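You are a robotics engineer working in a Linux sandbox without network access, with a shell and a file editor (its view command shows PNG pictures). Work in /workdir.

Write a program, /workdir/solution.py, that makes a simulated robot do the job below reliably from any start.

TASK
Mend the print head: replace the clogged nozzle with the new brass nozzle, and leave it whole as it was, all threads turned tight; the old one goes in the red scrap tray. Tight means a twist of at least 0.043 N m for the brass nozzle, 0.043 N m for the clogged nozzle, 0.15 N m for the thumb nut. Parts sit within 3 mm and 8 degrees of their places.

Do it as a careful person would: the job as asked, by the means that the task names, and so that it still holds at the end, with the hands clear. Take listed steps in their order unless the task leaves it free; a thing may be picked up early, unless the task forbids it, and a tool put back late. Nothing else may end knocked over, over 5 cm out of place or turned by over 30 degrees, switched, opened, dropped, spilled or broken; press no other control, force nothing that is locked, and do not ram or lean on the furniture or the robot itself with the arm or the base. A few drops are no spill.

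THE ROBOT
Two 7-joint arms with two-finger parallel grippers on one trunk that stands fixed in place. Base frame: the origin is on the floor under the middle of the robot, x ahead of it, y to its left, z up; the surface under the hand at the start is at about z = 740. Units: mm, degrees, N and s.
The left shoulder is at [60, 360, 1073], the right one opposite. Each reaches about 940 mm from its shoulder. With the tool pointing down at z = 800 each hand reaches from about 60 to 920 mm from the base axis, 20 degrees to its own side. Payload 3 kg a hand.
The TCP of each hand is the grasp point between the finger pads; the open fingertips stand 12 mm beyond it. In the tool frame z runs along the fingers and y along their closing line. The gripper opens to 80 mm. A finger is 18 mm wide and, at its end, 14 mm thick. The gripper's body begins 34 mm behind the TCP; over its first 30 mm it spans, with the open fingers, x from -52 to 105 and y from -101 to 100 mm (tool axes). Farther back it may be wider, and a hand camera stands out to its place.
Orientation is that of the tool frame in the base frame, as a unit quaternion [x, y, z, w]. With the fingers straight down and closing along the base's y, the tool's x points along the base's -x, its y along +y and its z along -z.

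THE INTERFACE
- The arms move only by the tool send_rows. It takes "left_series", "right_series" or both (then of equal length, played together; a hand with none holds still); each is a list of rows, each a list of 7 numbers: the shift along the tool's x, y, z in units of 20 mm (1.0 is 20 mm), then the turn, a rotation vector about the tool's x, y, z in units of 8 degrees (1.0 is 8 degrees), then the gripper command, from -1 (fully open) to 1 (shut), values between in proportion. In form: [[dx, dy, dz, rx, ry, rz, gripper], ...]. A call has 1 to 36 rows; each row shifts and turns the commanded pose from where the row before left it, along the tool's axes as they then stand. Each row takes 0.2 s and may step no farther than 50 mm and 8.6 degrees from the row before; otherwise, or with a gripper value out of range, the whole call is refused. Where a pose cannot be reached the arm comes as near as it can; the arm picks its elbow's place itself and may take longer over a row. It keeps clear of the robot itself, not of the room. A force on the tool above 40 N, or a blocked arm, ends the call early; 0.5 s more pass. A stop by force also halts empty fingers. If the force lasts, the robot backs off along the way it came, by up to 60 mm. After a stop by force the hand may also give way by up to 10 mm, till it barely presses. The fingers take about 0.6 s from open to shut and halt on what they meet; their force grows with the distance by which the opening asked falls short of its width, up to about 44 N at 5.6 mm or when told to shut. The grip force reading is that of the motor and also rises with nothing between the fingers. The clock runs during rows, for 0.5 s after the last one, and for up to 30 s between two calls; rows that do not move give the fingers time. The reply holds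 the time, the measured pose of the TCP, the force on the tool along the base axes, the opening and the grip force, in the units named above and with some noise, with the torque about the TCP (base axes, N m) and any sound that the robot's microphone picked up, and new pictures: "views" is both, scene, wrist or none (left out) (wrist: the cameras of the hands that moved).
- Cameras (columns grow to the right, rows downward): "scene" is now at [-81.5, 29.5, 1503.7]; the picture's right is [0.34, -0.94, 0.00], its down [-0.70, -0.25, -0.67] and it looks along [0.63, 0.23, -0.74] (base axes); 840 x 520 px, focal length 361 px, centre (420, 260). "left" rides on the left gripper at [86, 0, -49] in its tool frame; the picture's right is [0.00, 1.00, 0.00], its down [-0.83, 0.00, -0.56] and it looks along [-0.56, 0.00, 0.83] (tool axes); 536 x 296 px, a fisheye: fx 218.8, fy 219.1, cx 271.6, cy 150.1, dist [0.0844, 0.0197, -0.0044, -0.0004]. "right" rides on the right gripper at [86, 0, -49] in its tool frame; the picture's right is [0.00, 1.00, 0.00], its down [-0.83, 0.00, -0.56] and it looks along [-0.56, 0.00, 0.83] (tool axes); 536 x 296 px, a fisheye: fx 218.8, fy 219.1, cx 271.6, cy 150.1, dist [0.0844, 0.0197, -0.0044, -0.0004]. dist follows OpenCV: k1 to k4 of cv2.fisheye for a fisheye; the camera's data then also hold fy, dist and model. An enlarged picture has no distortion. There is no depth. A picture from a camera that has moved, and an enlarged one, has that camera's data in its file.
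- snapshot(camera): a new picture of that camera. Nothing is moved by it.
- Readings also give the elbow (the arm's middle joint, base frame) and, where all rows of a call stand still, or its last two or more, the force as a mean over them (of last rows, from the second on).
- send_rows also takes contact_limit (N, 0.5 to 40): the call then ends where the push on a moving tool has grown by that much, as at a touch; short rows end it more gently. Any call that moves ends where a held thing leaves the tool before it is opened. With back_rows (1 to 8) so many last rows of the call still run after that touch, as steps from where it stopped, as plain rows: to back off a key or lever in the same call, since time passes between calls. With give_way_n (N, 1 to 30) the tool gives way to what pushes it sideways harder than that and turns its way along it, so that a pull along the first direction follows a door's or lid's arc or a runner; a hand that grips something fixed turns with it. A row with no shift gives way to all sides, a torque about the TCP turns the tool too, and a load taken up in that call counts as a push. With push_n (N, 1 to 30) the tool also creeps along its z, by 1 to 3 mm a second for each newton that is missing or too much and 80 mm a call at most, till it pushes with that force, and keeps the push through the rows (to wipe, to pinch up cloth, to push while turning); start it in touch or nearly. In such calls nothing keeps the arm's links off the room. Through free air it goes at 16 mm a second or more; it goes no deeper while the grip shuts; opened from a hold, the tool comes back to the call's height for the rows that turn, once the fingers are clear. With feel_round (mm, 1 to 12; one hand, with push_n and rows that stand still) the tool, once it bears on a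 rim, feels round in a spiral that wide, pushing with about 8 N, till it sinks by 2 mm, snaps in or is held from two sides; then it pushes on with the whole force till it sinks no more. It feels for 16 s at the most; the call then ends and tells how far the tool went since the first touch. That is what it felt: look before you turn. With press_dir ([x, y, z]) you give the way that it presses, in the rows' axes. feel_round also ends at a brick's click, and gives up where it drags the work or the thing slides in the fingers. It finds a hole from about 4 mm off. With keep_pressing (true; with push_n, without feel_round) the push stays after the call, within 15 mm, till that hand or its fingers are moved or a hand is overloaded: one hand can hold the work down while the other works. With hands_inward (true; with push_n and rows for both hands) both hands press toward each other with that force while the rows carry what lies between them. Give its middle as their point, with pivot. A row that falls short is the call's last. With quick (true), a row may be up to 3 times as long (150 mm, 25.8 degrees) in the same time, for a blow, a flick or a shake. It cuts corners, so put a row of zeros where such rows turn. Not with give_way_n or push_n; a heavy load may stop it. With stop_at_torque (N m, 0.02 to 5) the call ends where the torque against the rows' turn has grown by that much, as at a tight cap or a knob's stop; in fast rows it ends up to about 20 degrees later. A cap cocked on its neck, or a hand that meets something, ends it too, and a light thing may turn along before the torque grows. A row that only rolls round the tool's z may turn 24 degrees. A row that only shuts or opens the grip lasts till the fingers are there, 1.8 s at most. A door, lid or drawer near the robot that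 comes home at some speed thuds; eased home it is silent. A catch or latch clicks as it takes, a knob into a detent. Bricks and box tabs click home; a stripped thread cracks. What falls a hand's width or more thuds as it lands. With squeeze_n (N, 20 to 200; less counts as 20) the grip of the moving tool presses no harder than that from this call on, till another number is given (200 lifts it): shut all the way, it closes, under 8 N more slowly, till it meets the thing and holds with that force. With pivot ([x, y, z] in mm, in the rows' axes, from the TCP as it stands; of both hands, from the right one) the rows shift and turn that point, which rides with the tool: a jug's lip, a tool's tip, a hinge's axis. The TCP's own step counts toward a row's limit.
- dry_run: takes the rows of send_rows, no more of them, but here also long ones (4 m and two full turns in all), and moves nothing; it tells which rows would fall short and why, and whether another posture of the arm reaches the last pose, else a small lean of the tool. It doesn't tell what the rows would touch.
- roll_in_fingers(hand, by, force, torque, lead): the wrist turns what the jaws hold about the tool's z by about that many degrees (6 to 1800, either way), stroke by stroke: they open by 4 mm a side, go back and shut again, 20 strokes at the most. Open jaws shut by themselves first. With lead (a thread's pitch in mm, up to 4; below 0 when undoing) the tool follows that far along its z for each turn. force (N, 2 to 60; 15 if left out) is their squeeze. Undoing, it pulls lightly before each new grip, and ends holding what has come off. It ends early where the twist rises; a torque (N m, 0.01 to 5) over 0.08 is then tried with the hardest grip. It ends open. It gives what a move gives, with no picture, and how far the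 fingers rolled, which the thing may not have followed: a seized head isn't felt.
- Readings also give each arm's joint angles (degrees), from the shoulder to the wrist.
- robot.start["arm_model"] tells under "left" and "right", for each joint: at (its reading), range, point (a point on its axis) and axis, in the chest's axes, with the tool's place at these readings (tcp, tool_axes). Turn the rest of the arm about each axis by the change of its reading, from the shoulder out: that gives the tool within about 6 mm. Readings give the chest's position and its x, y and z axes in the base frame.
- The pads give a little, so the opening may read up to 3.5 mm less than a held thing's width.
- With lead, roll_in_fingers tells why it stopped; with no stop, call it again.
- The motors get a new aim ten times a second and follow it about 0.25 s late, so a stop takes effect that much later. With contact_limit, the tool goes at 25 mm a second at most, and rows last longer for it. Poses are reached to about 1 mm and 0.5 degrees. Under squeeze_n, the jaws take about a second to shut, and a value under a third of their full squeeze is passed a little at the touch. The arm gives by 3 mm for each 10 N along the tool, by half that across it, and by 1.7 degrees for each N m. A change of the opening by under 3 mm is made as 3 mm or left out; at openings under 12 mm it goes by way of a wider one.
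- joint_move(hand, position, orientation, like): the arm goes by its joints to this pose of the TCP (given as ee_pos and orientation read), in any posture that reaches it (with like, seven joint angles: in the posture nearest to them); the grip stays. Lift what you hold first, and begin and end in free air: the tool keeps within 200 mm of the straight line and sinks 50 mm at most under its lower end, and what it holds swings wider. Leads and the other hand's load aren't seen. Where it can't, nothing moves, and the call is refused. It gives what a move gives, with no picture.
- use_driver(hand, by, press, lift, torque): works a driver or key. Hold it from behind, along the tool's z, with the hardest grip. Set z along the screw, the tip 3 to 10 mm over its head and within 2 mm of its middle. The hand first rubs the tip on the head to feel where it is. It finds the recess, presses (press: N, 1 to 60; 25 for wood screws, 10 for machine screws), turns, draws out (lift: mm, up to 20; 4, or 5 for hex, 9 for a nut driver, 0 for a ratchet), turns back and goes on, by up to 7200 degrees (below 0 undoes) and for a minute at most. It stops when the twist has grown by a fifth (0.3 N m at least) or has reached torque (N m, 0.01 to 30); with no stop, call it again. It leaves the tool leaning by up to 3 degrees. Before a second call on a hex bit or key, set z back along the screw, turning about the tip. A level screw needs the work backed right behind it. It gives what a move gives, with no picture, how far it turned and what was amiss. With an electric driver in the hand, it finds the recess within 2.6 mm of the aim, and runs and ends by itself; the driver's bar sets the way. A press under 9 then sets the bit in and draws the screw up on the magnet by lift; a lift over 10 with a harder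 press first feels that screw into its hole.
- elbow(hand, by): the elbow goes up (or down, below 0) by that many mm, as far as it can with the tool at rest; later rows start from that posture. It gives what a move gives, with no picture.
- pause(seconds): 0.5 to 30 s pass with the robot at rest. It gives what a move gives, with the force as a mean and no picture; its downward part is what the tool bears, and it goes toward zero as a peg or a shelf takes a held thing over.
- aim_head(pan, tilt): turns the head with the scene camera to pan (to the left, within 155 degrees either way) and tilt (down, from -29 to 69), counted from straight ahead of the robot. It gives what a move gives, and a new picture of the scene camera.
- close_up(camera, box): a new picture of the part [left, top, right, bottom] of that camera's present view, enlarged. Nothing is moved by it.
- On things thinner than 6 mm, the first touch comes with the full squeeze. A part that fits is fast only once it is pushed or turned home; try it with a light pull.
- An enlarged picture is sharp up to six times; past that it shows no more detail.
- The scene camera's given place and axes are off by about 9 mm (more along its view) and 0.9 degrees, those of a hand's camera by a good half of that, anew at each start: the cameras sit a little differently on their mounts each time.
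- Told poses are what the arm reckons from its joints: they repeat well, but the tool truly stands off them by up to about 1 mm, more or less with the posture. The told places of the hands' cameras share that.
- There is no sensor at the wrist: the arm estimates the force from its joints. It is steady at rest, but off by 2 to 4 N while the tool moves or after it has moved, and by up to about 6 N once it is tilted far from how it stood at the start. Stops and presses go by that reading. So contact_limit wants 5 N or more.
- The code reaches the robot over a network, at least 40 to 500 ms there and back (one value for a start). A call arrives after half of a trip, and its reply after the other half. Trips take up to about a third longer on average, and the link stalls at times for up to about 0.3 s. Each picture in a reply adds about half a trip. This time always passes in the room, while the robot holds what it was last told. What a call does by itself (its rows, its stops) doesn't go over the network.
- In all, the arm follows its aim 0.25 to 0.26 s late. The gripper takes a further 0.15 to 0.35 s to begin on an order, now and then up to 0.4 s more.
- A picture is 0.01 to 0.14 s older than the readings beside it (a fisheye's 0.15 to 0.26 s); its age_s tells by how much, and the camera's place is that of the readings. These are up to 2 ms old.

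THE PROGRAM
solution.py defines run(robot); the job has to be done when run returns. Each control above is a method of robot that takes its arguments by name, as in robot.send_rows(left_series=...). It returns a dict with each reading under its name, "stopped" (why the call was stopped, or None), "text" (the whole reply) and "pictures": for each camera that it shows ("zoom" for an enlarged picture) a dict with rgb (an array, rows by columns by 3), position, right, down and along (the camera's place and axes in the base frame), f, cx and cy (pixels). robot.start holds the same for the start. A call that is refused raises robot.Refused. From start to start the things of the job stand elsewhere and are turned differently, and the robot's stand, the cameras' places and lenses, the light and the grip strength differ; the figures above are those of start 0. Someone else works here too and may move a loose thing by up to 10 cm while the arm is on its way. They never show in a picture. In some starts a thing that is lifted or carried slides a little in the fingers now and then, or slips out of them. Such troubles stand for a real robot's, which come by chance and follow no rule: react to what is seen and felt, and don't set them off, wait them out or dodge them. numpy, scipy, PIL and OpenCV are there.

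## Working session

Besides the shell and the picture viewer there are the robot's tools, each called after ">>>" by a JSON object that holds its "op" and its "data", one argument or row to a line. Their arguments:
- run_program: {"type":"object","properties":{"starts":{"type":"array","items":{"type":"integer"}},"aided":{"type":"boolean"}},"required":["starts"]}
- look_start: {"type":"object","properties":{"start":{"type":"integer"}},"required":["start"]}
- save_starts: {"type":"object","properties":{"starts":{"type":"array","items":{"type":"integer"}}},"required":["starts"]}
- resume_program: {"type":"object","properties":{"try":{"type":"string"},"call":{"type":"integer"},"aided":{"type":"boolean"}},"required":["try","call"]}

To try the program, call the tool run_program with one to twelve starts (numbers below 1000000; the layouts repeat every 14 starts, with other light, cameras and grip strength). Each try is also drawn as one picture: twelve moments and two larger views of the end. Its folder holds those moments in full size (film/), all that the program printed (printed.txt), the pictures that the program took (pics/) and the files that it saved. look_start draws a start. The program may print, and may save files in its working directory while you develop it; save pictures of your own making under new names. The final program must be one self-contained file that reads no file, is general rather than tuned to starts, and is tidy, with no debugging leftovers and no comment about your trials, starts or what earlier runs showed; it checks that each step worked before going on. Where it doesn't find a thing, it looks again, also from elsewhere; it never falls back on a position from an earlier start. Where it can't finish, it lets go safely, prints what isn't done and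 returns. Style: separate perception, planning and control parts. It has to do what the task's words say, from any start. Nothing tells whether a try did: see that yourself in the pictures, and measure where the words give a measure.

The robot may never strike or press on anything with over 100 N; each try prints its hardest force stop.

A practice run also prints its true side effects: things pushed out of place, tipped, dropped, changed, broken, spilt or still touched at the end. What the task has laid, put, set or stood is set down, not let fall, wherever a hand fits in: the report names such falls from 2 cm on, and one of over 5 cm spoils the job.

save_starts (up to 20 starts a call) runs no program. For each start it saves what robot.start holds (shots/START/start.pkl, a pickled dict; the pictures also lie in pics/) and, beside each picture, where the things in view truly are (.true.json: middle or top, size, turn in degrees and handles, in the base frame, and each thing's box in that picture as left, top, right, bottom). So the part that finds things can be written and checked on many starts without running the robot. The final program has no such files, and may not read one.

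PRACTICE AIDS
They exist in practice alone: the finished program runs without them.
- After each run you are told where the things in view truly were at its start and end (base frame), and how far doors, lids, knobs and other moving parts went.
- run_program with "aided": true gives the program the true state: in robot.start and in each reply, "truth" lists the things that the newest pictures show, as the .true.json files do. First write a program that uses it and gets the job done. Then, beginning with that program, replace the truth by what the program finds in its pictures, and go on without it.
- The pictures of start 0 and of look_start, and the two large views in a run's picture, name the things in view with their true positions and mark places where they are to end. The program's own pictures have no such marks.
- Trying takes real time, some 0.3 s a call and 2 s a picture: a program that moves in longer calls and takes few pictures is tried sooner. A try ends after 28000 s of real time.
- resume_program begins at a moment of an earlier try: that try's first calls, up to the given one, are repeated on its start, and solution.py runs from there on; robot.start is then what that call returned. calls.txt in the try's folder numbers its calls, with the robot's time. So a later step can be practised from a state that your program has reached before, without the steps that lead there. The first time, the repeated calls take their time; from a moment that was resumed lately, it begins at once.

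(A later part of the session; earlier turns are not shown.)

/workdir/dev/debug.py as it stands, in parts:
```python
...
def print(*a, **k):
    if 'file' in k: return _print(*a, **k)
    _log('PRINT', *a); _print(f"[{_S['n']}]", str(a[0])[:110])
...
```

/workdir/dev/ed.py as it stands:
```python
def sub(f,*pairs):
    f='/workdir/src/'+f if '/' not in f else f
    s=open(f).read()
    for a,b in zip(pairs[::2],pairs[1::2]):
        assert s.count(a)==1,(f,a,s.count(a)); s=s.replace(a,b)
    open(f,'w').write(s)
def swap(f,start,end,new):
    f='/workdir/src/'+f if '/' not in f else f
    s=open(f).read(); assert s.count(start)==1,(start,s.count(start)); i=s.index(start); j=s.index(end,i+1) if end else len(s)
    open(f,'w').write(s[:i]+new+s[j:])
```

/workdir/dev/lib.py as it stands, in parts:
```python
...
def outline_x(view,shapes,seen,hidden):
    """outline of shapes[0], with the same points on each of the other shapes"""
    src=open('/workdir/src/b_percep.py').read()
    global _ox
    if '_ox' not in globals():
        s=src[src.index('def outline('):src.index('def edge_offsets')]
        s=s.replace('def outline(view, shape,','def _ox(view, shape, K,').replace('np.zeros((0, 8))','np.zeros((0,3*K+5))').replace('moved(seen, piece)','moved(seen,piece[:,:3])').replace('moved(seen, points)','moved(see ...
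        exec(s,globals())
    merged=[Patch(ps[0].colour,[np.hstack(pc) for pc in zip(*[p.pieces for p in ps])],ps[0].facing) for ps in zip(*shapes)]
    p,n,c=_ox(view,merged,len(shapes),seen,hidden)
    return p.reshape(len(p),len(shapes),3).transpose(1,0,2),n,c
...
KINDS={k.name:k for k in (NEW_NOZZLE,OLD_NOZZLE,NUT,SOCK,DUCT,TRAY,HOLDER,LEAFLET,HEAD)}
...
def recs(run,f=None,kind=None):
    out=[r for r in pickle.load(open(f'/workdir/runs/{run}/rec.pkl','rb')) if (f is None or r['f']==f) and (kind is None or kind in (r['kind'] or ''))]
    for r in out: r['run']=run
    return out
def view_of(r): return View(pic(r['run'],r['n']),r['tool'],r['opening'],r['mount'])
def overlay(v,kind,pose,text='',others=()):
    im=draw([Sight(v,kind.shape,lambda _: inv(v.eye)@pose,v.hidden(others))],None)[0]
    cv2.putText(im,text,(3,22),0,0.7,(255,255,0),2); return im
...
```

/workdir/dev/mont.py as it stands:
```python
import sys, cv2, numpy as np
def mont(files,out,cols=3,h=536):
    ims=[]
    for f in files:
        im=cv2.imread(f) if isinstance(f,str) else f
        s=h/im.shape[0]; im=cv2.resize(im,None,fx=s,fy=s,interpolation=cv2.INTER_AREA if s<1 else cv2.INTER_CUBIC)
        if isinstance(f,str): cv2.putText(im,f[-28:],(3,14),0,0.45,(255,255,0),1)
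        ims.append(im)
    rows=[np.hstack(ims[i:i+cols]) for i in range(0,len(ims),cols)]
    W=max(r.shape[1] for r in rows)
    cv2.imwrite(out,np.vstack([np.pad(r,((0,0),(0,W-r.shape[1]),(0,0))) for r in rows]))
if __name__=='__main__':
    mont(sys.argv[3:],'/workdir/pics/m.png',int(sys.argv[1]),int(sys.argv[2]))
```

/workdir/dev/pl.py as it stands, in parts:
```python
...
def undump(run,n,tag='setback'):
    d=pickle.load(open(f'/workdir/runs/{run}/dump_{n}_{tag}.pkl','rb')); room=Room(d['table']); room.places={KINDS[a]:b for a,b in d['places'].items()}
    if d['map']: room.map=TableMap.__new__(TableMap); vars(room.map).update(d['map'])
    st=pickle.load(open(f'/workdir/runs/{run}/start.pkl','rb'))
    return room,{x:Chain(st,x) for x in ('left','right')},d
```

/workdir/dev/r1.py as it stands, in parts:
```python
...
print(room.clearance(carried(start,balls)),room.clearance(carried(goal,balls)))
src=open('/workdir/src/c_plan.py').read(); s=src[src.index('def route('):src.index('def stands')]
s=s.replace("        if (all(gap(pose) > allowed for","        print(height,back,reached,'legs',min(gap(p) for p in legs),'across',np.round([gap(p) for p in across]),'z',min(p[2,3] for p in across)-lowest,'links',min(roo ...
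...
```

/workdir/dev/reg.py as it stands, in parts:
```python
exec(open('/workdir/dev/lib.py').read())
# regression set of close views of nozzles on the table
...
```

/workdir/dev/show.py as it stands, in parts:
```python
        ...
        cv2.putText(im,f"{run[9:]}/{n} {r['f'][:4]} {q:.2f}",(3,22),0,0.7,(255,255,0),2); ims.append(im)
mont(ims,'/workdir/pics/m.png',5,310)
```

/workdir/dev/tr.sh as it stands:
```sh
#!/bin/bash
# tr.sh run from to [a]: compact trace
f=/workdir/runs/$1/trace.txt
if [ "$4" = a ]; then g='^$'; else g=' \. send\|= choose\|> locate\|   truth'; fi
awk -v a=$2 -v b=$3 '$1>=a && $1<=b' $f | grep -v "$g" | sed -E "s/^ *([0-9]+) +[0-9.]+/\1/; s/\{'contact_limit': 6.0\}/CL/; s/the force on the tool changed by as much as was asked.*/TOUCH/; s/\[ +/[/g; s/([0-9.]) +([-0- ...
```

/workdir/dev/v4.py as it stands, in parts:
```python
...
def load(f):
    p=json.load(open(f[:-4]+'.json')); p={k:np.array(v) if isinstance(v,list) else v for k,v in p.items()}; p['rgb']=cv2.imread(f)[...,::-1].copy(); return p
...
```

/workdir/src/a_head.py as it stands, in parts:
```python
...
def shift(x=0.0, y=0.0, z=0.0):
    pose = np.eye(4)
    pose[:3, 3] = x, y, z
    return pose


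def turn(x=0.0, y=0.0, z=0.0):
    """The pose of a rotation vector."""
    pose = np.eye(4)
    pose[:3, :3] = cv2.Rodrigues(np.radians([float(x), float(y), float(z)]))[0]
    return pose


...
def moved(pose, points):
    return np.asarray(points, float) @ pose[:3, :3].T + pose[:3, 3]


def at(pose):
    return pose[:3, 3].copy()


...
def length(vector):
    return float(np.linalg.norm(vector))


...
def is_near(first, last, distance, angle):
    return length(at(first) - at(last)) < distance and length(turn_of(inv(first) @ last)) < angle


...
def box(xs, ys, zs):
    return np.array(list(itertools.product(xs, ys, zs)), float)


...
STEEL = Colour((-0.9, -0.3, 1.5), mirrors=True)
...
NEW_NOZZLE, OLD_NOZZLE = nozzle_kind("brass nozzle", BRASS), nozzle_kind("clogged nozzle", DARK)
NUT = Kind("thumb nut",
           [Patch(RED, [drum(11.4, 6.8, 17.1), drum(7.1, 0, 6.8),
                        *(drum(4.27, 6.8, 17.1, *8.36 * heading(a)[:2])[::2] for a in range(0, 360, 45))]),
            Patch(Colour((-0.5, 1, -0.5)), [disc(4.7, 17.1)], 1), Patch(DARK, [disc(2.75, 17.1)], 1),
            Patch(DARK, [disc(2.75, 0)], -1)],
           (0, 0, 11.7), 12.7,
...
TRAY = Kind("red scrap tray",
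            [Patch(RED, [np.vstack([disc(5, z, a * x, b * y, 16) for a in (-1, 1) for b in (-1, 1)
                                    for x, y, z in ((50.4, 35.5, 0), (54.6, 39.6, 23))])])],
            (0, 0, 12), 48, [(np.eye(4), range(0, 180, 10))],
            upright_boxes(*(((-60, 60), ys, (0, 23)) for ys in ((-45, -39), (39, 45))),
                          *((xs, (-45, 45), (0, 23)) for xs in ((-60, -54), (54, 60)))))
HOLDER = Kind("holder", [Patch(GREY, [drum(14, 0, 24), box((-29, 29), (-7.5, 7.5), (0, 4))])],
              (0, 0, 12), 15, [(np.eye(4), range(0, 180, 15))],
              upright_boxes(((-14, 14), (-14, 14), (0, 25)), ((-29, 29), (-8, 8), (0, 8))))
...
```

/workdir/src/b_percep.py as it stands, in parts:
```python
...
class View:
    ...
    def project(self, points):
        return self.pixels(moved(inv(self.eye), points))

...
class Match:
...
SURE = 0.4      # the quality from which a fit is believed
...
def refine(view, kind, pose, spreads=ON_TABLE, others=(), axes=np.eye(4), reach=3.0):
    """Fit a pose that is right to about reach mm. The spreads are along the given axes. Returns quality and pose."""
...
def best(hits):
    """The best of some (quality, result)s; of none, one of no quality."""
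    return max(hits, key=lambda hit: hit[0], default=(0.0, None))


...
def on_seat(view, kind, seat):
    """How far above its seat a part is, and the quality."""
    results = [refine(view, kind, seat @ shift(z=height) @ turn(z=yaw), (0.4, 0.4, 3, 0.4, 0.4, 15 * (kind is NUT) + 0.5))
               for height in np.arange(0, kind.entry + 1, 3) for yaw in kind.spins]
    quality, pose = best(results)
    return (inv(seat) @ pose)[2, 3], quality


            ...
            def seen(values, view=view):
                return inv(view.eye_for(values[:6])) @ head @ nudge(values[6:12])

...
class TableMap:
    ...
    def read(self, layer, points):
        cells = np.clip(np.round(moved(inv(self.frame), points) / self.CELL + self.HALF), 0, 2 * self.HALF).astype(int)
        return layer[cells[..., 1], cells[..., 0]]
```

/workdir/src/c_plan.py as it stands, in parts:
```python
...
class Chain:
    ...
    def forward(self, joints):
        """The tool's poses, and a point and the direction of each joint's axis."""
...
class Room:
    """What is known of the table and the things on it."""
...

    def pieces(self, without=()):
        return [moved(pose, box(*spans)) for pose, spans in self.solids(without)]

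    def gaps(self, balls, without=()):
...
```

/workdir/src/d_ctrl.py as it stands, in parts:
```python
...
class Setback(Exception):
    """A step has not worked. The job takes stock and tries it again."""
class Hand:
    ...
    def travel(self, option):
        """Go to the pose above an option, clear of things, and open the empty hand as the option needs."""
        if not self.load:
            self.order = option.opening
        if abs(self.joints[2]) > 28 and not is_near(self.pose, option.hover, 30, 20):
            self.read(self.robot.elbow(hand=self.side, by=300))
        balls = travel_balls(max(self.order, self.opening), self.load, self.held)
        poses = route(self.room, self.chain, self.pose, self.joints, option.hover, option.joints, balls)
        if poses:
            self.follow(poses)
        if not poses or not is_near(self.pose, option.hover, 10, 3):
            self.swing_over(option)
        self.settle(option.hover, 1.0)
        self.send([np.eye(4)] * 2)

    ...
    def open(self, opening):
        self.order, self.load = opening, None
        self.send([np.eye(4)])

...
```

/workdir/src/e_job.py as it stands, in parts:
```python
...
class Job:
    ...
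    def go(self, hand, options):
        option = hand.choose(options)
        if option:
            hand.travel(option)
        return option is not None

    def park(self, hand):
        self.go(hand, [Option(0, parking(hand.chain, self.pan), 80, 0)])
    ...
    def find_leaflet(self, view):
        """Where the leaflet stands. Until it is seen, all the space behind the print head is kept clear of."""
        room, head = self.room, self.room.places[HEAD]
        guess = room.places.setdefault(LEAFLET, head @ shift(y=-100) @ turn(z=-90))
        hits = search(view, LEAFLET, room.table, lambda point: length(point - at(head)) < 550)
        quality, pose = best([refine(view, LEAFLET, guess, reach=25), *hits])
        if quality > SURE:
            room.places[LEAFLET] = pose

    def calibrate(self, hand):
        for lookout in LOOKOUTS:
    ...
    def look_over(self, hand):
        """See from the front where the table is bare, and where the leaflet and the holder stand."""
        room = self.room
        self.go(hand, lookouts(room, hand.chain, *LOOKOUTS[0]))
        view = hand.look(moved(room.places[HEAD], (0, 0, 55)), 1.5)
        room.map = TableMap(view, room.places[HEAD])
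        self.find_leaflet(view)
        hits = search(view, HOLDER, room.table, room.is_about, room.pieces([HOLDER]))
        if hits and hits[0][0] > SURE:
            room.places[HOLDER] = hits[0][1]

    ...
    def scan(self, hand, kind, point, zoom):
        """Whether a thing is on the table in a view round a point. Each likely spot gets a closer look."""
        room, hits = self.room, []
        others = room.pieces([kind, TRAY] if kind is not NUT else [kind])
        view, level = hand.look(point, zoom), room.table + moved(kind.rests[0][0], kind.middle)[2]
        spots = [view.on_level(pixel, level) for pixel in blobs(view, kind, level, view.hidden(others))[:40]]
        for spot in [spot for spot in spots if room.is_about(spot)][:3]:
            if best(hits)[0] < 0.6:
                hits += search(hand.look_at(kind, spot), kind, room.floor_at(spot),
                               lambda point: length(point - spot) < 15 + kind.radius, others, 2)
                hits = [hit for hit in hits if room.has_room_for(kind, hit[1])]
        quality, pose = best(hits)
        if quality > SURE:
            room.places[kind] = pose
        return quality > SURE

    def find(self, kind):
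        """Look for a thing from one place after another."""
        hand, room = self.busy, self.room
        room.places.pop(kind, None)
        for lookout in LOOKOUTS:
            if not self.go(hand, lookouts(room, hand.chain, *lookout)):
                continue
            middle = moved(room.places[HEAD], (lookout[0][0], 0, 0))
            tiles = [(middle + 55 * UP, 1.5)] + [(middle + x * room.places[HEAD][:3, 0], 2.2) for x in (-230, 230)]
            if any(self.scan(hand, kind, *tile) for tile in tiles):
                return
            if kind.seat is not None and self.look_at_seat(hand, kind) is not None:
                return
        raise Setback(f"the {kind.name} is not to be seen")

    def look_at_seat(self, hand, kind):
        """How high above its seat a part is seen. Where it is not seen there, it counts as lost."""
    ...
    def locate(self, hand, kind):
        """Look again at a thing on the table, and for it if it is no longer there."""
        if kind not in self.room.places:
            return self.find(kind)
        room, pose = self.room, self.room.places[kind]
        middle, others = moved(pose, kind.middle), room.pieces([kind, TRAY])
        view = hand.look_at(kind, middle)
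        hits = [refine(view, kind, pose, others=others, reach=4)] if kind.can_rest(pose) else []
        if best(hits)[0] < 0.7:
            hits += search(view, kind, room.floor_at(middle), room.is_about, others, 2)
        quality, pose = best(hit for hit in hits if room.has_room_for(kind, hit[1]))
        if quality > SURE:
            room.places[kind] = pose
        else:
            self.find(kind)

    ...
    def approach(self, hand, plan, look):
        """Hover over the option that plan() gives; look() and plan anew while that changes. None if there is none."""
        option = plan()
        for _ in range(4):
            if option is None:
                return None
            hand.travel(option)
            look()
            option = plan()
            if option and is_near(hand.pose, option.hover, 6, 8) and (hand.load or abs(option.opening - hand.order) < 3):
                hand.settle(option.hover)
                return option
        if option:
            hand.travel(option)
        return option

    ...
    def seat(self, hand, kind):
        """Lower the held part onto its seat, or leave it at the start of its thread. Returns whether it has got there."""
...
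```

>>> {"op": "run_program", "data": {
  "starts": [9,19,21,24,29,34,39],
  "aided": true
}}

```text
start 9: the program ran to its end; ended at 621 s after 261 calls; force stops 0; side effects: none; picture: runs/024_start9/film.png
truly, at the start (base frame, mm): fan duct middle [730.0, 53.0, 846.0], turned -90.0 degrees; brass nozzle middle [780.0, 12.0, 746.0], turned -47.0 degrees; thumb nut middle [730.0, 98.0, 852.0], turned -90.0 degrees; red scrap tray top [695.0, 276.0, 744.0], turned -83.0 degrees; red scrap tray middle [695.0, 276.0, 751.0], turned -83.0 degrees
truly, at the end (base frame, mm): fan duct middle [648.0, 172.0, 748.0], turned -60.0 degrees; brass nozzle middle [780.0, 12.0, 746.0], turned -47.0 degrees; silicone sock middle [630.0, 29.0, 752.0], turned -60.0 degrees; thumb nut middle [631.0, 110.0, 748.0], turned 44.0 degrees; clogged nozzle middle [694.0, 284.0, 751.0], turned 120.0 degrees; red scrap tray top [695.0, 276.0, 744.0], turned -83.0 degrees
[224] Setback: no hand can get at the brass nozzle
[230] Setback: no hand can get at the brass nozzle
[234] Setback: no hand can get at the brass nozzle
[242] Setback: no hand can get at the brass nozzle
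[247] Setback: no hand can get at the brass nozzle
[255] Setback: no hand can get at the brass nozzle
[261] Not done: fit the brass nozzle; fit the silicone sock; fit the fan duct; fit the thumb nut; check the clogged 
calls 261 time 621.0 cpu 25

start 19: the program ran to its end; ended at 628 s after 266 calls; force stops 0; side effects: none; picture: runs/024_start19/film.png
truly, at the start (base frame, mm): fan duct middle [780.0, 53.0, 846.0], turned -90.0 degrees; brass nozzle middle [659.0, 108.0, 746.0], turned -82.0 degrees; thumb nut middle [780.0, 98.0, 852.0], turned -90.0 degrees; red scrap tray top [765.0, 280.0, 744.0], turned -105.0 degrees
truly, at the end (base frame, mm): fan duct middle [696.0, 170.0, 748.0], turned -8.0 degrees; brass nozzle middle [780.0, 50.0, 841.0], turned -167.0 degrees; silicone sock middle [659.0, 249.0, 752.0], turned -30.0 degrees; thumb nut middle [680.0, 30.0, 748.0], turned 76.0 degrees; clogged nozzle middle [761.0, 278.0, 751.0], turned -178.0 degrees; red scrap tray top [765.0, 280.0, 744.0], turned -105.0 degrees
[233] Setback: the brass nozzle has not stayed on the print head
[242] Setback: no hand can get at the brass nozzle
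[249] Setback: no hand can get at the brass nozzle
[254] Setback: no hand can get at the brass nozzle
[259] Setback: no hand can get at the brass nozzle
[263] Setback: no hand can get at the brass nozzle
[266] Not done: fit the brass nozzle; fit the silicone sock; fit the fan duct; fit the thumb nut; check the clogged 
calls 266 time 628.1 cpu 15

start 21: the program ran to its end; ended at 685 s after 278 calls; force stops 0; side effects: none; picture: runs/024_start21/film.png
truly, at the start (base frame, mm): fan duct middle [680.0, 3.0, 846.0], turned -90.0 degrees; brass nozzle middle [652.0, -235.0, 746.0], turned 96.0 degrees; thumb nut middle [680.0, 48.0, 852.0], turned -90.0 degrees; red scrap tray top [704.0, 260.0, 744.0], turned -89.0 degrees; red scrap tray middle [704.0, 260.0, 751.0], turned -89.0 degrees
truly, at the end (base frame, mm): fan duct middle [598.0, 124.0, 748.0], turned 1.0 degrees; brass nozzle middle [680.0, 0.0, 841.0], turned 9.0 degrees; silicone sock middle [581.0, -61.0, 752.0], turned -60.0 degrees; thumb nut middle [581.0, 20.0, 748.0], turned -105.0 degrees; red scrap tray top [705.0, 260.0, 744.0], turned -89.0 degrees
[243] Setback: the brass nozzle has not stayed on the print head
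[248] Setback: no hand can get at the brass nozzle
[252] Setback: no hand can get at the brass nozzle
[256] Setback: no hand can get at the brass nozzle
[266] Setback: no hand can get at the brass nozzle
[274] Setback: no hand can get at the brass nozzle
[278] Not done: fit the brass nozzle; fit the silicone sock; fit the fan duct; fit the thumb nut; check the clogged 
calls 278 time 684.5 cpu 38

start 24: the program ran to its end; ended at 643 s after 290 calls; force stops 0; side effects: none; picture: runs/024_start24/film.png
truly, at the start (base frame, mm): fan duct middle [780.0, 103.0, 846.0], turned -90.0 degrees; brass nozzle middle [708.0, 26.0, 746.0], turned -45.0 degrees; thumb nut middle [780.0, 148.0, 852.0], turned -90.0 degrees; red scrap tray top [703.0, 294.0, 744.0], turned -81.0 degrees; red scrap tray middle [703.0, 294.0, 751.0], turned -81.0 degrees
truly, at the end (base frame, mm): fan duct middle [661.0, 2.0, 748.0], turned -90.0 degrees; brass nozzle middle [780.0, 100.0, 841.0], turned -143.0 degrees; silicone sock middle [681.0, 100.0, 752.0], turned -30.0 degrees; thumb nut middle [680.0, 160.0, 748.0], turned -133.0 degrees; clogged nozzle middle [709.0, 298.0, 751.0], turned 119.0 degrees; red scrap tray top [703.0, 294.0, 744.0], turned -81.0 degrees
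[213] Setback: the brass nozzle has slipped out of the fingers
[256] Setback: the brass nozzle has not stayed on the print head
[267] Setback: no hand can get at the brass nozzle
[275] Setback: no hand can get at the brass nozzle
[281] Setback: no hand can get at the brass nozzle
[287] Setback: no hand can get at the brass nozzle
[290] Not done: fit the brass nozzle; fit the silicone sock; fit the fan duct; fit the thumb nut; check the clogged 
calls 290 time 643.5 cpu 23

start 29: the program ran to its end; ended at 1621 s after 1173 calls; force stops 0; side effects: none; picture: runs/024_start29/film.png
truly, at the start (base frame, mm): fan duct middle [680.0, 53.0, 846.0], turned -90.0 degrees; brass nozzle middle [580.0, -33.0, 746.0], turned -104.0 degrees; thumb nut middle [680.0, 98.0, 852.0], turned -90.0 degrees; red scrap tray top [746.0, 204.0, 744.0], turned 170.0 degrees; red scrap tray middle [746.0, 204.0, 751.0], turned 170.0 degrees
truly, at the end (base frame, mm): fan duct middle [597.0, 169.0, 748.0], turned 0.0 degrees; brass nozzle middle [680.0, 50.0, 841.0], turned -104.0 degrees; silicone sock middle [619.0, 270.0, 752.0], turned -60.0 degrees; thumb nut middle [580.0, 49.0, 748.0], turned 74.0 degrees; clogged nozzle middle [526.0, -39.0, 750.0], turned -76.0 degrees; red scrap tray top [559.0, -60.0, 744.0], turned -30.0 degrees
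[262] Setback: the brass nozzle has not stayed on the print head
[749] Setback: the brass nozzle is not to be seen
[830] Setback: the brass nozzle is not to be seen
[920] Setback: the brass nozzle has not stayed on the print head
[1091] Setback: the brass nozzle is not to be seen
[1169] Setback: the brass nozzle is not to be seen
[1173] Not done: fit the brass nozzle; fit the silicone sock; fit the fan duct; fit the thumb nut; check the clogged 
calls 1173 time 1621.3 cpu 112

start 34: the program ran to its end; ended at 987 s after 667 calls; force stops 0; side effects: none; picture: runs/024_start34/film.png
truly, at the start (base frame, mm): fan duct middle [680.0, 3.0, 846.0], turned -90.0 degrees; brass nozzle middle [614.0, -118.0, 746.0], turned -22.0 degrees; silicone sock middle [680.0, 0.0, 840.0], turned -90.0 degrees; thumb nut middle [680.0, 48.0, 852.0], turned -90.0 degrees; red scrap tray top [638.0, 150.0, 744.0], turned 29.0 degrees; red scrap tray middle [638.0, 150.0, 751.0], turned 29.0 degrees
truly, at the end (base frame, mm): fan duct middle [677.0, 300.0, 748.0], turned 0.0 degrees; brass nozzle middle [680.0, 0.0, 841.0], turned -163.0 degrees; silicone sock middle [560.0, -40.0, 752.0], turned -60.0 degrees; thumb nut middle [582.0, 19.0, 748.0], turned 73.0 degrees; clogged nozzle middle [636.0, 149.0, 751.0], turned 120.0 degrees; red scrap tray top [637.0, 150.0, 744.0], turned 29.0 degrees
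[240] Setback: the brass nozzle has not stayed on the print head
[330] Setback: the brass nozzle is not to be seen
[415] Setback: the brass nozzle is not to be seen
[494] Setback: the brass nozzle is not to be seen
[577] Setback: the brass nozzle is not to be seen
[658] Setback: the brass nozzle is not to be seen
[660] Setback: the left arm was stopped: stopped in row 2 (left hand): the arm was blocked; the commanded pose is no
[661] Setback: the left arm was stopped: stopped in row 2 (left hand): the arm was blocked (forearm on something out
[667] Not done: fit the brass nozzle; fit the silicone sock; fit the fan duct; fit the thumb nut; check the clogged 
calls 667 time 986.9 cpu 44

start 39: the program ran to its end; ended at 1306 s after 615 calls; force stops 0; side effects: none; picture: runs/024_start39/film.png
truly, at the start (base frame, mm): fan duct middle [549.0, 412.0, 846.0], turned -45.0 degrees; brass nozzle middle [526.0, 311.0, 746.0], turned -77.0 degrees; silicone sock middle [552.0, 410.0, 840.0], turned -45.0 degrees; thumb nut middle [518.0, 444.0, 852.0], turned -45.0 degrees; clogged nozzle middle [552.0, 410.0, 839.0], turned -45.0 degrees; red scrap tray top [717.0, 367.0, 744.0], turned 0.0 degrees; red scrap tray middle [717.0, 367.0, 751.0], turned 0.0 degrees
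truly, at the end (base frame, mm): fan duct middle [450.0, 368.0, 748.0], turned 0.0 degrees; brass nozzle middle [552.0, 410.0, 841.0], turned -103.0 degrees; silicone sock middle [438.0, 522.0, 752.0], turned -30.0 degrees; thumb nut middle [594.0, 255.0, 748.0], turned -47.0 degrees; clogged nozzle middle [719.0, 369.0, 751.0], turned 150.0 degrees; red scrap tray top [717.0, 367.0, 744.0], turned 0.0 degrees
[275] Setback: the brass nozzle has not stayed on the print head
[337] Setback: the jaws have missed the brass nozzle
[393] Setback: the jaws have missed the brass nozzle
[450] Setback: the jaws have missed the brass nozzle
[543] Setback: the jaws have missed the brass nozzle
[609] Setback: the jaws have missed the brass nozzle
[615] Not done: fit the brass nozzle; fit the silicone sock; fit the fan duct; fit the thumb nut; check the clogged 
calls 615 time 1305.7 cpu 41
```

```bash
cd /workdir && grep -n "tray" runs/024_start29/trace.txt | cut -c1-200 | head -30; cat runs/024_start29/printed.txt | head -5; W=190 dev/tr.sh 024_start34 655 667 a
```

```text
58:  41   63.7  > find tray
65:  46   76.9   > scan left tray [680.3  49.4 795.5] 1.50
66:  48   76.9    = search pic49 tray 740.53 <lambda> .. 2 -> ((0.48 [746.2 203.4 740.5]z[  0   0 100]y170) (0.47 [746.2 203.4 740.5]z[  0   0 100]y170) (0.05 [756.9 188.6 740.5]z[  0   0 100]y33)) 
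278: 194  574.8    > locate left tray
2304:1173 1621.3 PRINT Not done: fit the brass nozzle; fit the silicone sock; fit the fan duct; fit the thumb nut; check the clogged nozzle in the tray
[262] Setback: the brass nozzle has not stayed on the print head
[749] Setback: the brass nozzle is not to be seen
[830] Setback: the brass nozzle is not to be seen
[920] Setback: the brass nozzle has not stayed on the print head
[1091] Setback: the brass nozzle is not to be seen
655    = search pic656 brass 739.97 <lambda> .. 2 -> ((0.00 [781.3 189.1 746.5]z[100 9   0]y5) (0.00 [782.7 182.9 746.5]z[94 35 0]y20) (0.00 [835.3 198.9 746.5]z[-94 -35 0]y-20))
655       truth [680.0, 0.0, 841.0] yaw -163.0 tilt 0 mine [799.7 190.8 746.5] tilt 90.0
656    = search pic657 brass 739.97 <lambda> .. 2 -> ((0.02 [756.9 -4.1 746.5]z[1 -100 0]y-87) (0.00 [731.7 -34.7 746.5]z[97 24 0]y12) (0.00 [780. -29.1 746.5]z[-100 2    0]y1) (0.00 [772.2 
656       truth [680.0, 0.0, 841.0] yaw -163.0 tilt 0 mine [757.1 -22.6 746.5] tilt 90.0
657    = search pic658 brass 739.97 <lambda> .. 2 -> ((0.00 [909.2 322.7 746.5]z[-64 -77 0]y51) (0.00 [884.8 283.9 746.5]z[41 91 0]y-116) (0.00 [873.3 287.1 746.5]z[81 59 0]y107) (0.00 [851.
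657       truth [680.0, 0.0, 841.0] yaw -163.0 tilt 0 mine [897.3 308.5 746.5] tilt 90.0
657   = scan  -> False
658   = on_seat pic659 brass [680. 0.2 820.]z[0 0 100]y90 -> (3.11 0.27)
658      truth [680.0, 0.0, 841.0] yaw -163.0 tilt 0
658  ! find Setback('the brass nozzle is not to be seen')
658 ! put_on Setback('the brass nozzle is not to be seen')
658 PRINT Setback: the brass nozzle is not to be seen
658 > withdraw
658  > park left
658   = choose left -> <c0.7 [330.2 359.8 1099.8] s-180 l0 w80 q[0,-55,0,159,0,76,0]>
659   . send l 36  [381.4 331.9 1129.5] s180 l0 w 79.6 F [-0.5 -2.2 1.7] [32 -47 -22 148 -14 77 19]
660   . send l 3  [371.3 336.6 1124.] s179 l0 w 79.6 F [-2.1 -1.1 1.9]   the arm was blocked; the commanded pose is now the measured {'the left forearm leant on something, up to 28 N': ''}
660  ! park Setback('the left arm was stopped: stopped in row 2 (left hand): the arm was blocked; the commanded pose is now the measured one')
660 ! withdraw Setback('the left arm was stopped: stopped in row 2 (left hand): the arm was blocked; the commanded pose is now the measured one')
660 PRINT Setback: the left arm was stopped: stopped in row 2 (left hand): the arm was blocked; the commanded pose is now the measured one
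660 > back_off
660 > withdraw
660  > park left
660   = choose left -> <c0.4 [330.2 359.8 1099.8] s-180 l0 w80 q[1,-55,-1,159,-1,76,1]>
661   . send l 6  [368.3 337.9 1122.7] s180 l0 w 79.6 F [-1.4 -2.3 0.8]   the arm was blocked (forearm on something outside); the com {'the left forearm leant on something, up to 26 N': ''}
661  ! park Setback('the left arm was stopped: stopped in row 2 (left hand): the arm was blocked (forearm on something outside); the commanded pose is now the measured one')
661 ! withdraw Setback('the left arm was stopped: stopped in row 2 (left hand): the arm was blocked (forearm on something outside); the commanded pose is now the measured one')
661 PRINT Setback: the left arm was stopped: stopped in row 2 (left hand): the arm was blocked (forearm on something outside); the commanded pose is now the measured one
661 > back_off
661 > withdraw
661  > park left
661   = choose left -> <c0.3 [330.2 359.8 1099.8] s-180 l0 w80 q[1,-55,-1,159,-1,76,1]>
662   . send l 6  [329.9 359.9 1099.8] s180 l-0 w 79.6 F [0.7 -2.2 1.4]
663   . send l 1  [329.9 359.9 1099.7] s180 l0 w 79.6 F [0.4 -1.1 0.5]
664   . send l 1  [330.1 359.8 1099.8] s180 l-0 w 79.6 F [0.9 -1.7 0.6]
665   . send l 1  [330. 359.8 1099.9] s180 l-0 w 79.6 F [0.8 -1.7 0.7]
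666   . send l 1  [329.9 359.9 1099.8] s-180 l0 w 79.6 F [0.7 -1.6 0.7]
667   . send l 2  [330.1 359.9 1099.9] s-180 l0 w 79.6 F [1. -1.5 0.6]
667 PRINT Not done: fit the brass nozzle; fit the silicone sock; fit the fan duct; fit the thumb nut; check the clogged nozzle in the tray
```

View /workdir/runs/024_start29/film.png

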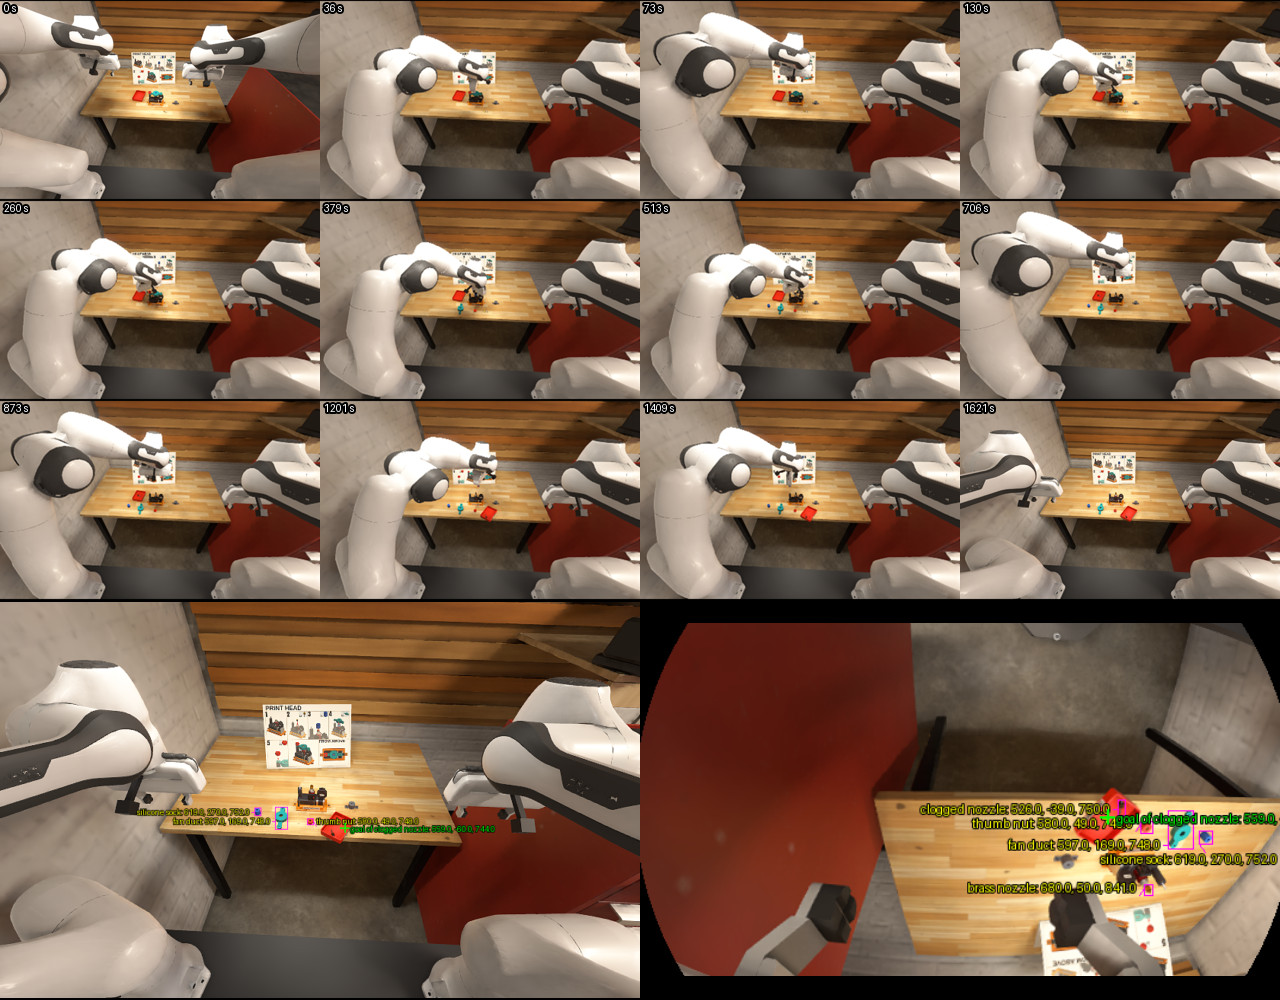

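```bash
cd /workdir && grep -n "> pick\|= pick\|in_hand\|= scan  -> True\|put_aside" runs/024_start29/trace.txt | awk -F: '$1>1700' | cut -c1-150 | head -24; cat > dev/v12.py <<'EOF'
exec(open('/workdir/dev/lib.py').read())
ims=[]; FP=[]
for s in (19,21,24,29,34,39):
    run=f'024_start{s}'; seen=[]
    for r in recs(run,'search','brass'):
        t=r.get('truth')
        if r['res'] and r['res'][0][0]>0.33 and r['n']>{19:233,21:243,24:256,29:262,34:240,39:275}[s]:
            q,p=r['res'][0]; m=moved(p,NEW_NOZZLE.middle); FP.append((run,r['n'],q,p))
            if any(length(m-x)<10 for x in seen): continue
            seen.append(m); v=view_of(r); c=v.project(m).astype(int); im=overlay(v,NEW_NOZZLE,p); im=np.pad(im,((130,130),(130,130),(0,0)))[c[1]:c[1]+260,c[0]:c[0]+260].copy()
            cv2.putText(im,f"{s}:{r['n']} {q:.2f}",(3,18),0,0.6,(255,255,0),2); ims.append(im)
print(len(FP),len(ims)); pickle.dump(FP,open('dev/FP.pkl','wb')); mont(ims[:24],'pics/m.png',6,260)
EOF
python dev/v12.py
```

```text
1965:1000 1447.8   = scan  -> True 
1966:1000 1447.8  > pick left brass mounting_grips
1968:1000 1447.8  = pick  -> False 
1969:1000 1447.8  > pick_anyhow brass (left right)
1970:1000 1447.8   > pick left brass any_grips
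54 7
```

View /workdir/pics/m.png

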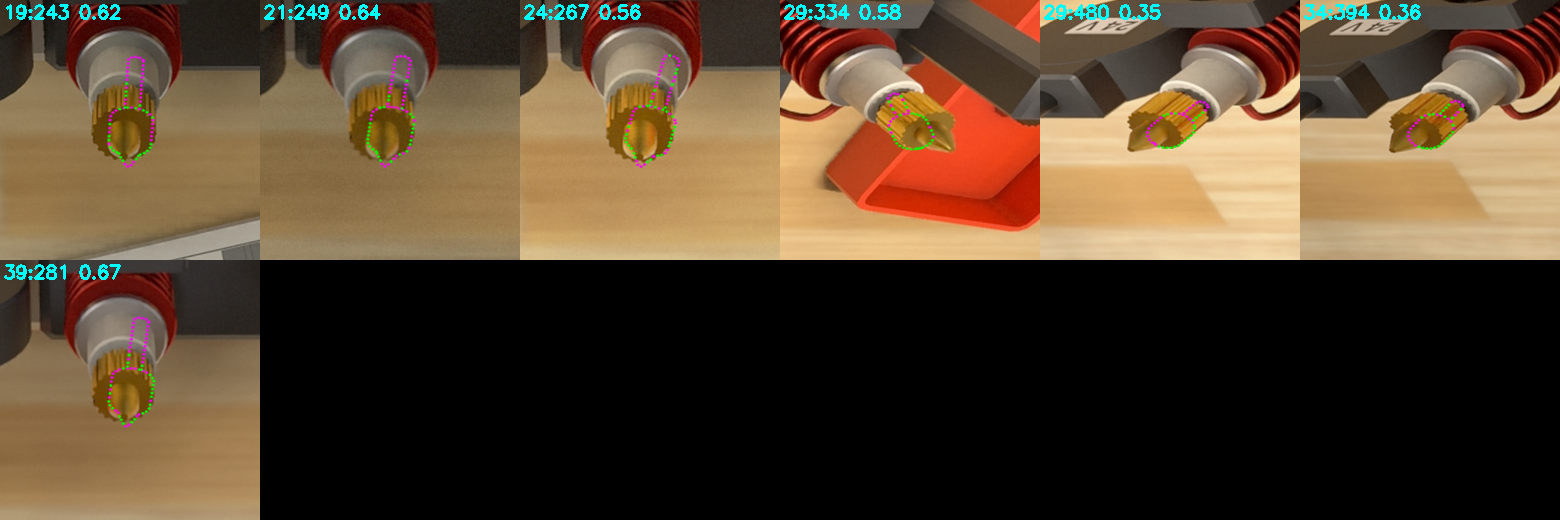

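```bash
cd /workdir && grep -E "\. (send|elbo|join).*\[[ -]*[0-9]+ +-?[0-9]+ .*\]" runs/024_start34/trace.txt | sed -E 's/F \[[^]]*\]//; s/ +/ /g' | awk '$1>560' | cut -c1-130 | tail -12; grep -l "leant" runs/*/trace.txt; python - <<'EOF'
exec(open('/workdir/dev/pl.py').read())
room,ch,d=undump('024_start34',660); c=ch['left']; q=d['hands']['left']['joints']; print(q, c.forward(q[None])[1][0].round())
st=pickle.load(open('runs/024_start34/start.pkl','rb')); print(st['head pan, tilt'], st['left_joint angles'],st['left_elbow'],st['left_ee_pos'])
for s in range(14):
    st=pickle.load(open(f'shots/{s}/start.pkl','rb')); print(s,st['chest position'],st['left_elbow'],st['right_elbow'],st['left_ee_pos'],np.round(st['pictures']['scene']['position']))
EOF
ls runs/024_start34/film
```

```text
 593 919.8 . send l 19 [690.8 40. 955.2] s90 l-0 w 79.6 [ 30 34 -4 86 3 59 -65] 
 608 934.4 . send l 34 [690.3 -39.9 954.5] s-110 l-0 w 79.6 [ 51 46 -28 71 21 68 92] 
 623 945.2 . send l 16 [629.3 199.7 970.3] s-180 l-0 w 79.6 [ 40 15 -25 116 8 50 10] 
 640 958.2 . send l 17 [ 601.7 -171.7 970.2] s180 l-0 w 79.6 [ 54 46 -14 65 11 70 40] 
 659 977.0 . send l 36 [ 381.4 331.9 1129.5] s180 l0 w 79.6 [ 32 -47 -22 148 -14 77 19] 
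runs/016_start16/trace.txt
runs/016_start17/trace.txt
runs/024_start34/trace.txt
[ 30.6 -49.4 -21.7 150.4 -15.   77.   19. ] [[  60.  360. 1073.]
 [  60.  360. 1073.]
 [-146.  482. 1278.]
 [ -88.  483. 1337.]
 [ 289.  372. 1330.]
 [ 289.  372. 1330.]
 [ 372.  340. 1224.]]
[7.2, 46.1] [4.7, 6.0, 3.8, 109.2, -0.4, 64.9, 8.6] [174.2, 345.0, 1379.2] [639.6, 275.1, 1082.9]
0 [0.1, 0.1, 1073.2] [-23.0, 359.9, 1389.0] [158.9, -328.9, 1383.0] [430.4, 291.8, 1050.6] [ -82.   30. 1504.]
1 [0.1, 0.2, 1073.1] [42.9, 352.0, 1399.0] [105.2, -337.8, 1396.1] [483.2, 226.0, 1057.6] [ -74.    3. 1508.]
2 [0.1, -0.0, 1073.0] [101.0, 353.9, 1397.1] [164.0, -315.2, 1379.0] [550.9, 328.6, 1038.4] [ -76.   22. 1508.]
3 [0.1, -0.1, 1073.2] [150.9, 336.1, 1386.1] [199.2, -330.0, 1367.2] [591.5, 211.8, 1044.9] [ -73.  -22. 1513.]
4 [-0.1, 0.0, 1073.1] [56.2, 349.1, 1399.0] [40.0, -352.0, 1399.1] [496.6, 210.3, 1072.7] [ -70.   -7. 1516.]
5 [-0.1, -0.0, 1072.9] [-13.8, 359.0, 1391.0] [208.9, -304.0, 1358.1] [462.0, 307.4, 1142.2] [ -72.   19. 1514.]
6 [-0.0, -0.0, 1073.1] [165.0, 340.2, 1381.9] [98.0, -350.1, 1397.1] [628.2, 244.1, 1095.9] [ -73.    3. 1509.]
7 [0.0, -0.1, 1072.9] [6.0, 353.0, 1395.0] [83.2, -348.9, 1399.1] [455.9, 245.7, 1070.7] [ -72.    4. 1511.]
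8 [0.1, 0.1, 1073.1] [115.1, 354.0, 1395.0] [160.9, -329.0, 1381.9] [586.2, 311.2, 1106.6] [ -73.    7. 1510.]
9 [-0.1, -0.1, 1073.0] [116.0, 353.0, 1394.8] [174.9, -332.0, 1377.1] [577.1, 302.9, 1074.2] [ -73.   20. 1513.]
10 [-0.0, -0.2, 1073.0] [25.1, 354.9, 1397.8] [155.1, -334.1, 1384.1] [483.6, 297.6, 1071.7] [ -71.   10. 1514.]
11 [0.0, 0.0, 1073.0] [-69.0, 327.9, 1372.0] [157.1, -263.1, 1369.0] [392.7, 442.4, 1100.9] [ -98.   72. 1524.]
12 [-0.1, -0.1, 1072.9] [84.9, 344.0, 1397.8] [111.9, -339.0, 1395.2] [503.0, 169.3, 1045.2] [ -73.   12. 1511.]
13 [-0.0, -0.1, 1073.1] [184.9, 336.0, 1374.0] [-1.8, -359.1, 1394.0] [639.4, 227.5, 1064.6] [ -73.    2. 1510.]
00_0s.png
01_23s.png
02_49s.png
03_85s.png
04_132s.png
05_224s.png
06_319s.png
07_396s.png
08_510s.png
09_669s.png
10_828s.png
11_987s.png
```

```bash
cd /workdir && cat > /tmp/e3.py <<'EOF'
exec(open('/workdir/dev/ed.py').read())
sub('b_percep.py','''    """How far above its seat a part is, and the quality."""
    results = [refine(view, kind, seat @ shift(z=height) @ turn(z=yaw), (0.4, 0.4, 3, 0.4, 0.4, 15 * (kind is NUT) + 0.5))
               for height in np.arange(0, kind.entry + 1, 3) for yaw in kind.spins]
    quality, pose = best(results)
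''','''    """How far above its seat a part is, and the quality. A nozzle's steel shank is out of sight there."""
    showing = replace(kind, shape=[patch for patch in kind.shape if patch.colour is not STEEL])
    spreads = (0.4, 0.4, 3, 0.4, 0.4, 15 * (kind is NUT) + 0.5)
    quality, pose = best(refine(view, showing, seat @ shift(z=height) @ turn(z=yaw), spreads)
                         for height in np.arange(0, kind.entry + 1, 3) for yaw in kind.spins)
''')
sub('e_job.py','''        if option:
            hand.travel(option)
        return option

''','''        raise Setback("the thing keeps changing its place")

''','        for _ in range(4):\n            if option is None:','        for _ in range(5):\n            if option is None:',
'''            if any(self.scan(hand, kind, *tile) for tile in tiles):
                return
            if kind.seat is not None and self.look_at_seat(hand, kind) is not None:
                return
''','''            if kind.seat is not None and self.look_at_seat(hand, kind) is not None:
                return
            if any(self.scan(hand, kind, *tile) for tile in tiles):
                return
''','''        others = room.pieces([kind, TRAY] if kind is not NUT else [kind])
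''','''        others = room.screens(kind)
''','''        middle, others = moved(pose, kind.middle), room.pieces([kind, TRAY])
''','''        middle, others = moved(pose, kind.middle), room.screens(kind)
''','''        if quality > SURE:
            room.places[kind] = pose
        else:
''','''        if quality > SURE or quality > 0.6 * SURE and is_near(pose, room.places[kind], 3, 10):
            room.places[kind] = pose
        else:
''','room.is_about, room.pieces([HOLDER]))','room.is_about, room.screens(HOLDER))')
sub('c_plan.py','''    def pieces(self, without=()):
        return [moved(pose, box(*spans)) for pose, spans in self.solids(without)]
''','''    def screens(self, kind):
        """Convex pieces to leave out of pictures when looking for a thing on the table: other things, and its own seat."""
        solids = self.solids([kind] if kind is NUT else [kind, TRAY])
        if kind.seat is not None:
            solids += [(self.seat(kind) @ shift(z=kind.thread) @ frame, spans) for frame, *spans in kind.solids]
        return [moved(pose, box(*spans)) for pose, spans in solids]
''')
sub('d_ctrl.py','if abs(self.joints[2]) > 28 and not is_near(self.pose, option.hover, 30, 20):','if abs(self.joints[2]) > (28 if option.joints[1] > 0 else 5) and not is_near(self.pose, option.hover, 30, 20):')
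EOF
python /tmp/e3.py; grep -n "pieces(" src/e_job.py; cat >> dev/lib.py <<'EOF'
Room.pieces=lambda self,without=(): [moved(pose, box(*spans)) for pose, spans in self.solids(without)]
EOF
cat > dev/v13.py <<'EOF'
exec(open('/workdir/dev/lib.py').read())
for run in sorted(glob.glob('runs/02[34]_start*')):
    run=run[5:]; out=[]
    for r in recs(run,'on_seat')[:14]:
        h,q=on_seat(view_of(r),KINDS[r['kind']],r['arg'][0]); t=r.get('truth')
        z=None if not t or length(np.array(t['centre'][:2])-at(r['arg'][0])[:2])>5 else t['centre'][2]
        out.append(f"{r['kind'][:2]}{r['n']}:{h:.1f}/{q:.2f}[{z}]")
    print(run[1:],' '.join(out))
EOF
python dev/v13.py
```

```text
23_start17 br228:2.5/0.89[841.0] br266:0.5/0.94[839.0] si292:0.4/0.66[840.0] fa318:-0.4/0.82[846.0] th350:4.7/0.91[857.0] th403:0.8/0.97[852.0]
23_start18 br256:2.8/0.94[841.0] br285:0.7/0.94[839.0] si310:0.4/0.71[840.0] fa336:-0.3/0.80[846.0] th365:5.0/0.92[857.0] th412:0.2/0.97[852.0]
23_start19 br227:2.3/0.72[841.0] br262:0.4/0.94[839.0] si289:-0.1/0.78[840.0] fa371:-0.8/0.87[846.0]
23_start21 br251:-0.3/0.23[None]
23_start22 br229:2.8/0.84[841.0] br265:-0.7/0.93[839.0] si291:-0.1/0.71[840.0] fa325:-0.3/0.84[846.0] th355:4.8/0.88[857.0] th398:-0.4/0.76[852.0]
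23_start24 br188:20.7/0.01[None]
23_start27 br218:3.0/0.85[841.0] br248:0.1/0.83[839.0] si318:-0.3/0.61[840.0] fa351:-0.1/0.70[846.0] th384:4.7/0.85[857.0] th432:0.2/0.83[852.0]
23_start28 br242:3.0/0.94[841.0] br272:-0.6/0.92[839.0] si307:-0.1/0.61[840.0] fa340:-0.7/0.81[846.0] th374:5.1/0.90[857.0] th413:0.6/0.85[852.0]
24_start19 br234:3.5/0.70[841.0]
24_start21 br244:3.6/0.77[841.0]
24_start24 br257:2.7/0.63[841.0]
24_start29 br263:3.3/0.80[841.0] br279:3.6/0.77[841.0] br294:3.2/0.81[841.0] br310:3.0/0.87[841.0] br326:2.9/1.00[841.0] br358:3.4/0.78[841.0] br374:4.1/0.78[841.0] br391:3.4/0.82[841.0] br407:2.8/0.98[841.0] br439:3.5/0.78[841.0] br456:2.9/0.76[841.0] br471:3.6/0.81[841.0] br486:2.9/0.98[841.0] br516:3.3/0.78[841.0]
24_start34 br241:2.2/0.94[841.0] br261:4.2/0.67[841.0] br279:3.3/0.76[841.0] br295:4.1/0.93[841.0] br312:2.8/0.98[841.0] br331:2.9/0.97[841.0] br350:4.1/0.63[841.0] br366:3.1/0.82[841.0] br383:4.3/0.93[841.0] br399:2.5/0.97[841.0] br416:3.5/0.97[841.0] br432:3.9/0.65[841.0] br447:2.9/0.78[841.0] br463:3.9/0.90[841.0]
24_start39 br276:2.6/0.97[841.0]
24_start9 br66:0.3/0.00[None]
```

```bash
cd /workdir && ls dev; ls -t dev/*.py | head -12; grep -l "undump\|dump_" dev/*.py; cat $(grep -l "^def run" dev/*.py | xargs ls -t | grep -v debug | head -1) | head -50; ls runs/024_start9 | head -20
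```

```text
FP.pkl
M.pkl
M2.pkl
base.py
cal1.py
cal2.py
cal3.py
cal4.py
cal5.py
debug.py
e1.py
e10.py
e2.py
e3.py
e4.py
e5.py
e6.py
e7.py
e8.py
e9.py
ed.py
kin0.py
l9.py
l9b.py
l9c.py
l9d.py
lib.py
mont.py
pl.py
plan_test.py
pt2.py
pt3.py
r1.py
reg.py
show.py
st6.py
t.py
t1.py
t2.py
t3.py
tr.sh
v1.py
v10.py
v11.py
v12.py
v13.py
v2.py
v3.py
v4.py
v5.py
v6.py
v7.py
v8.py
v9.py
x_torque.py
dev/v13.py
dev/lib.py
dev/v12.py
dev/l9d.py
dev/l9c.py
dev/l9b.py
dev/l9.py
dev/v11.py
dev/reg.py
dev/show.py
dev/x_torque.py
dev/debug.py
dev/debug.py
dev/pl.py
dev/r1.py
import numpy as np
def run(robot):
    side='left'; nut=robot.start[side+'_ee_pos'][2]>863
    def rows(r,**k): return robot.send_rows(**{side+'_series':r},**k)
    def truth():
        r=robot.snapshot(camera=side)
        return [t['yaw'] for t in r['truth'] if t['name']==('thumb nut' if nut else 'brass nozzle')]
    print(truth())
    for by,tq in ([(120,.1)]+[(90,t) for t in (.15,.15,.2,.2,.25,.3,.4,.6)] if nut else [(360,.043)]+[(90,t) for t in (.043,.06,.07,.08,.1,.15,.2,.3)]):
        j=robot.pause(seconds=.5)[side+'_joint angles'][6]; n=int((45-j)/15)
        if n>0: rows([[0,0,0,0,0,-15/8,.03 if nut else .5]]*n)
        r=robot.roll_in_fingers(hand=side,by=by,lead=.8,force=40,torque=tq)
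        print(tq,r.get('fingers rolled'),r.get('strokes'),(r['stopped'] or '')[-30:],r.get('heard'),r[side+'_ee_pos'][2],truth())
calls.txt
dump_224_setback.pkl
dump_230_setback.pkl
dump_234_setback.pkl
dump_242_setback.pkl
dump_247_setback.pkl
dump_255_setback.pkl
film
film.png
pics
printed.txt
rec.pkl
solution.py
start.pkl
trace.txt
```

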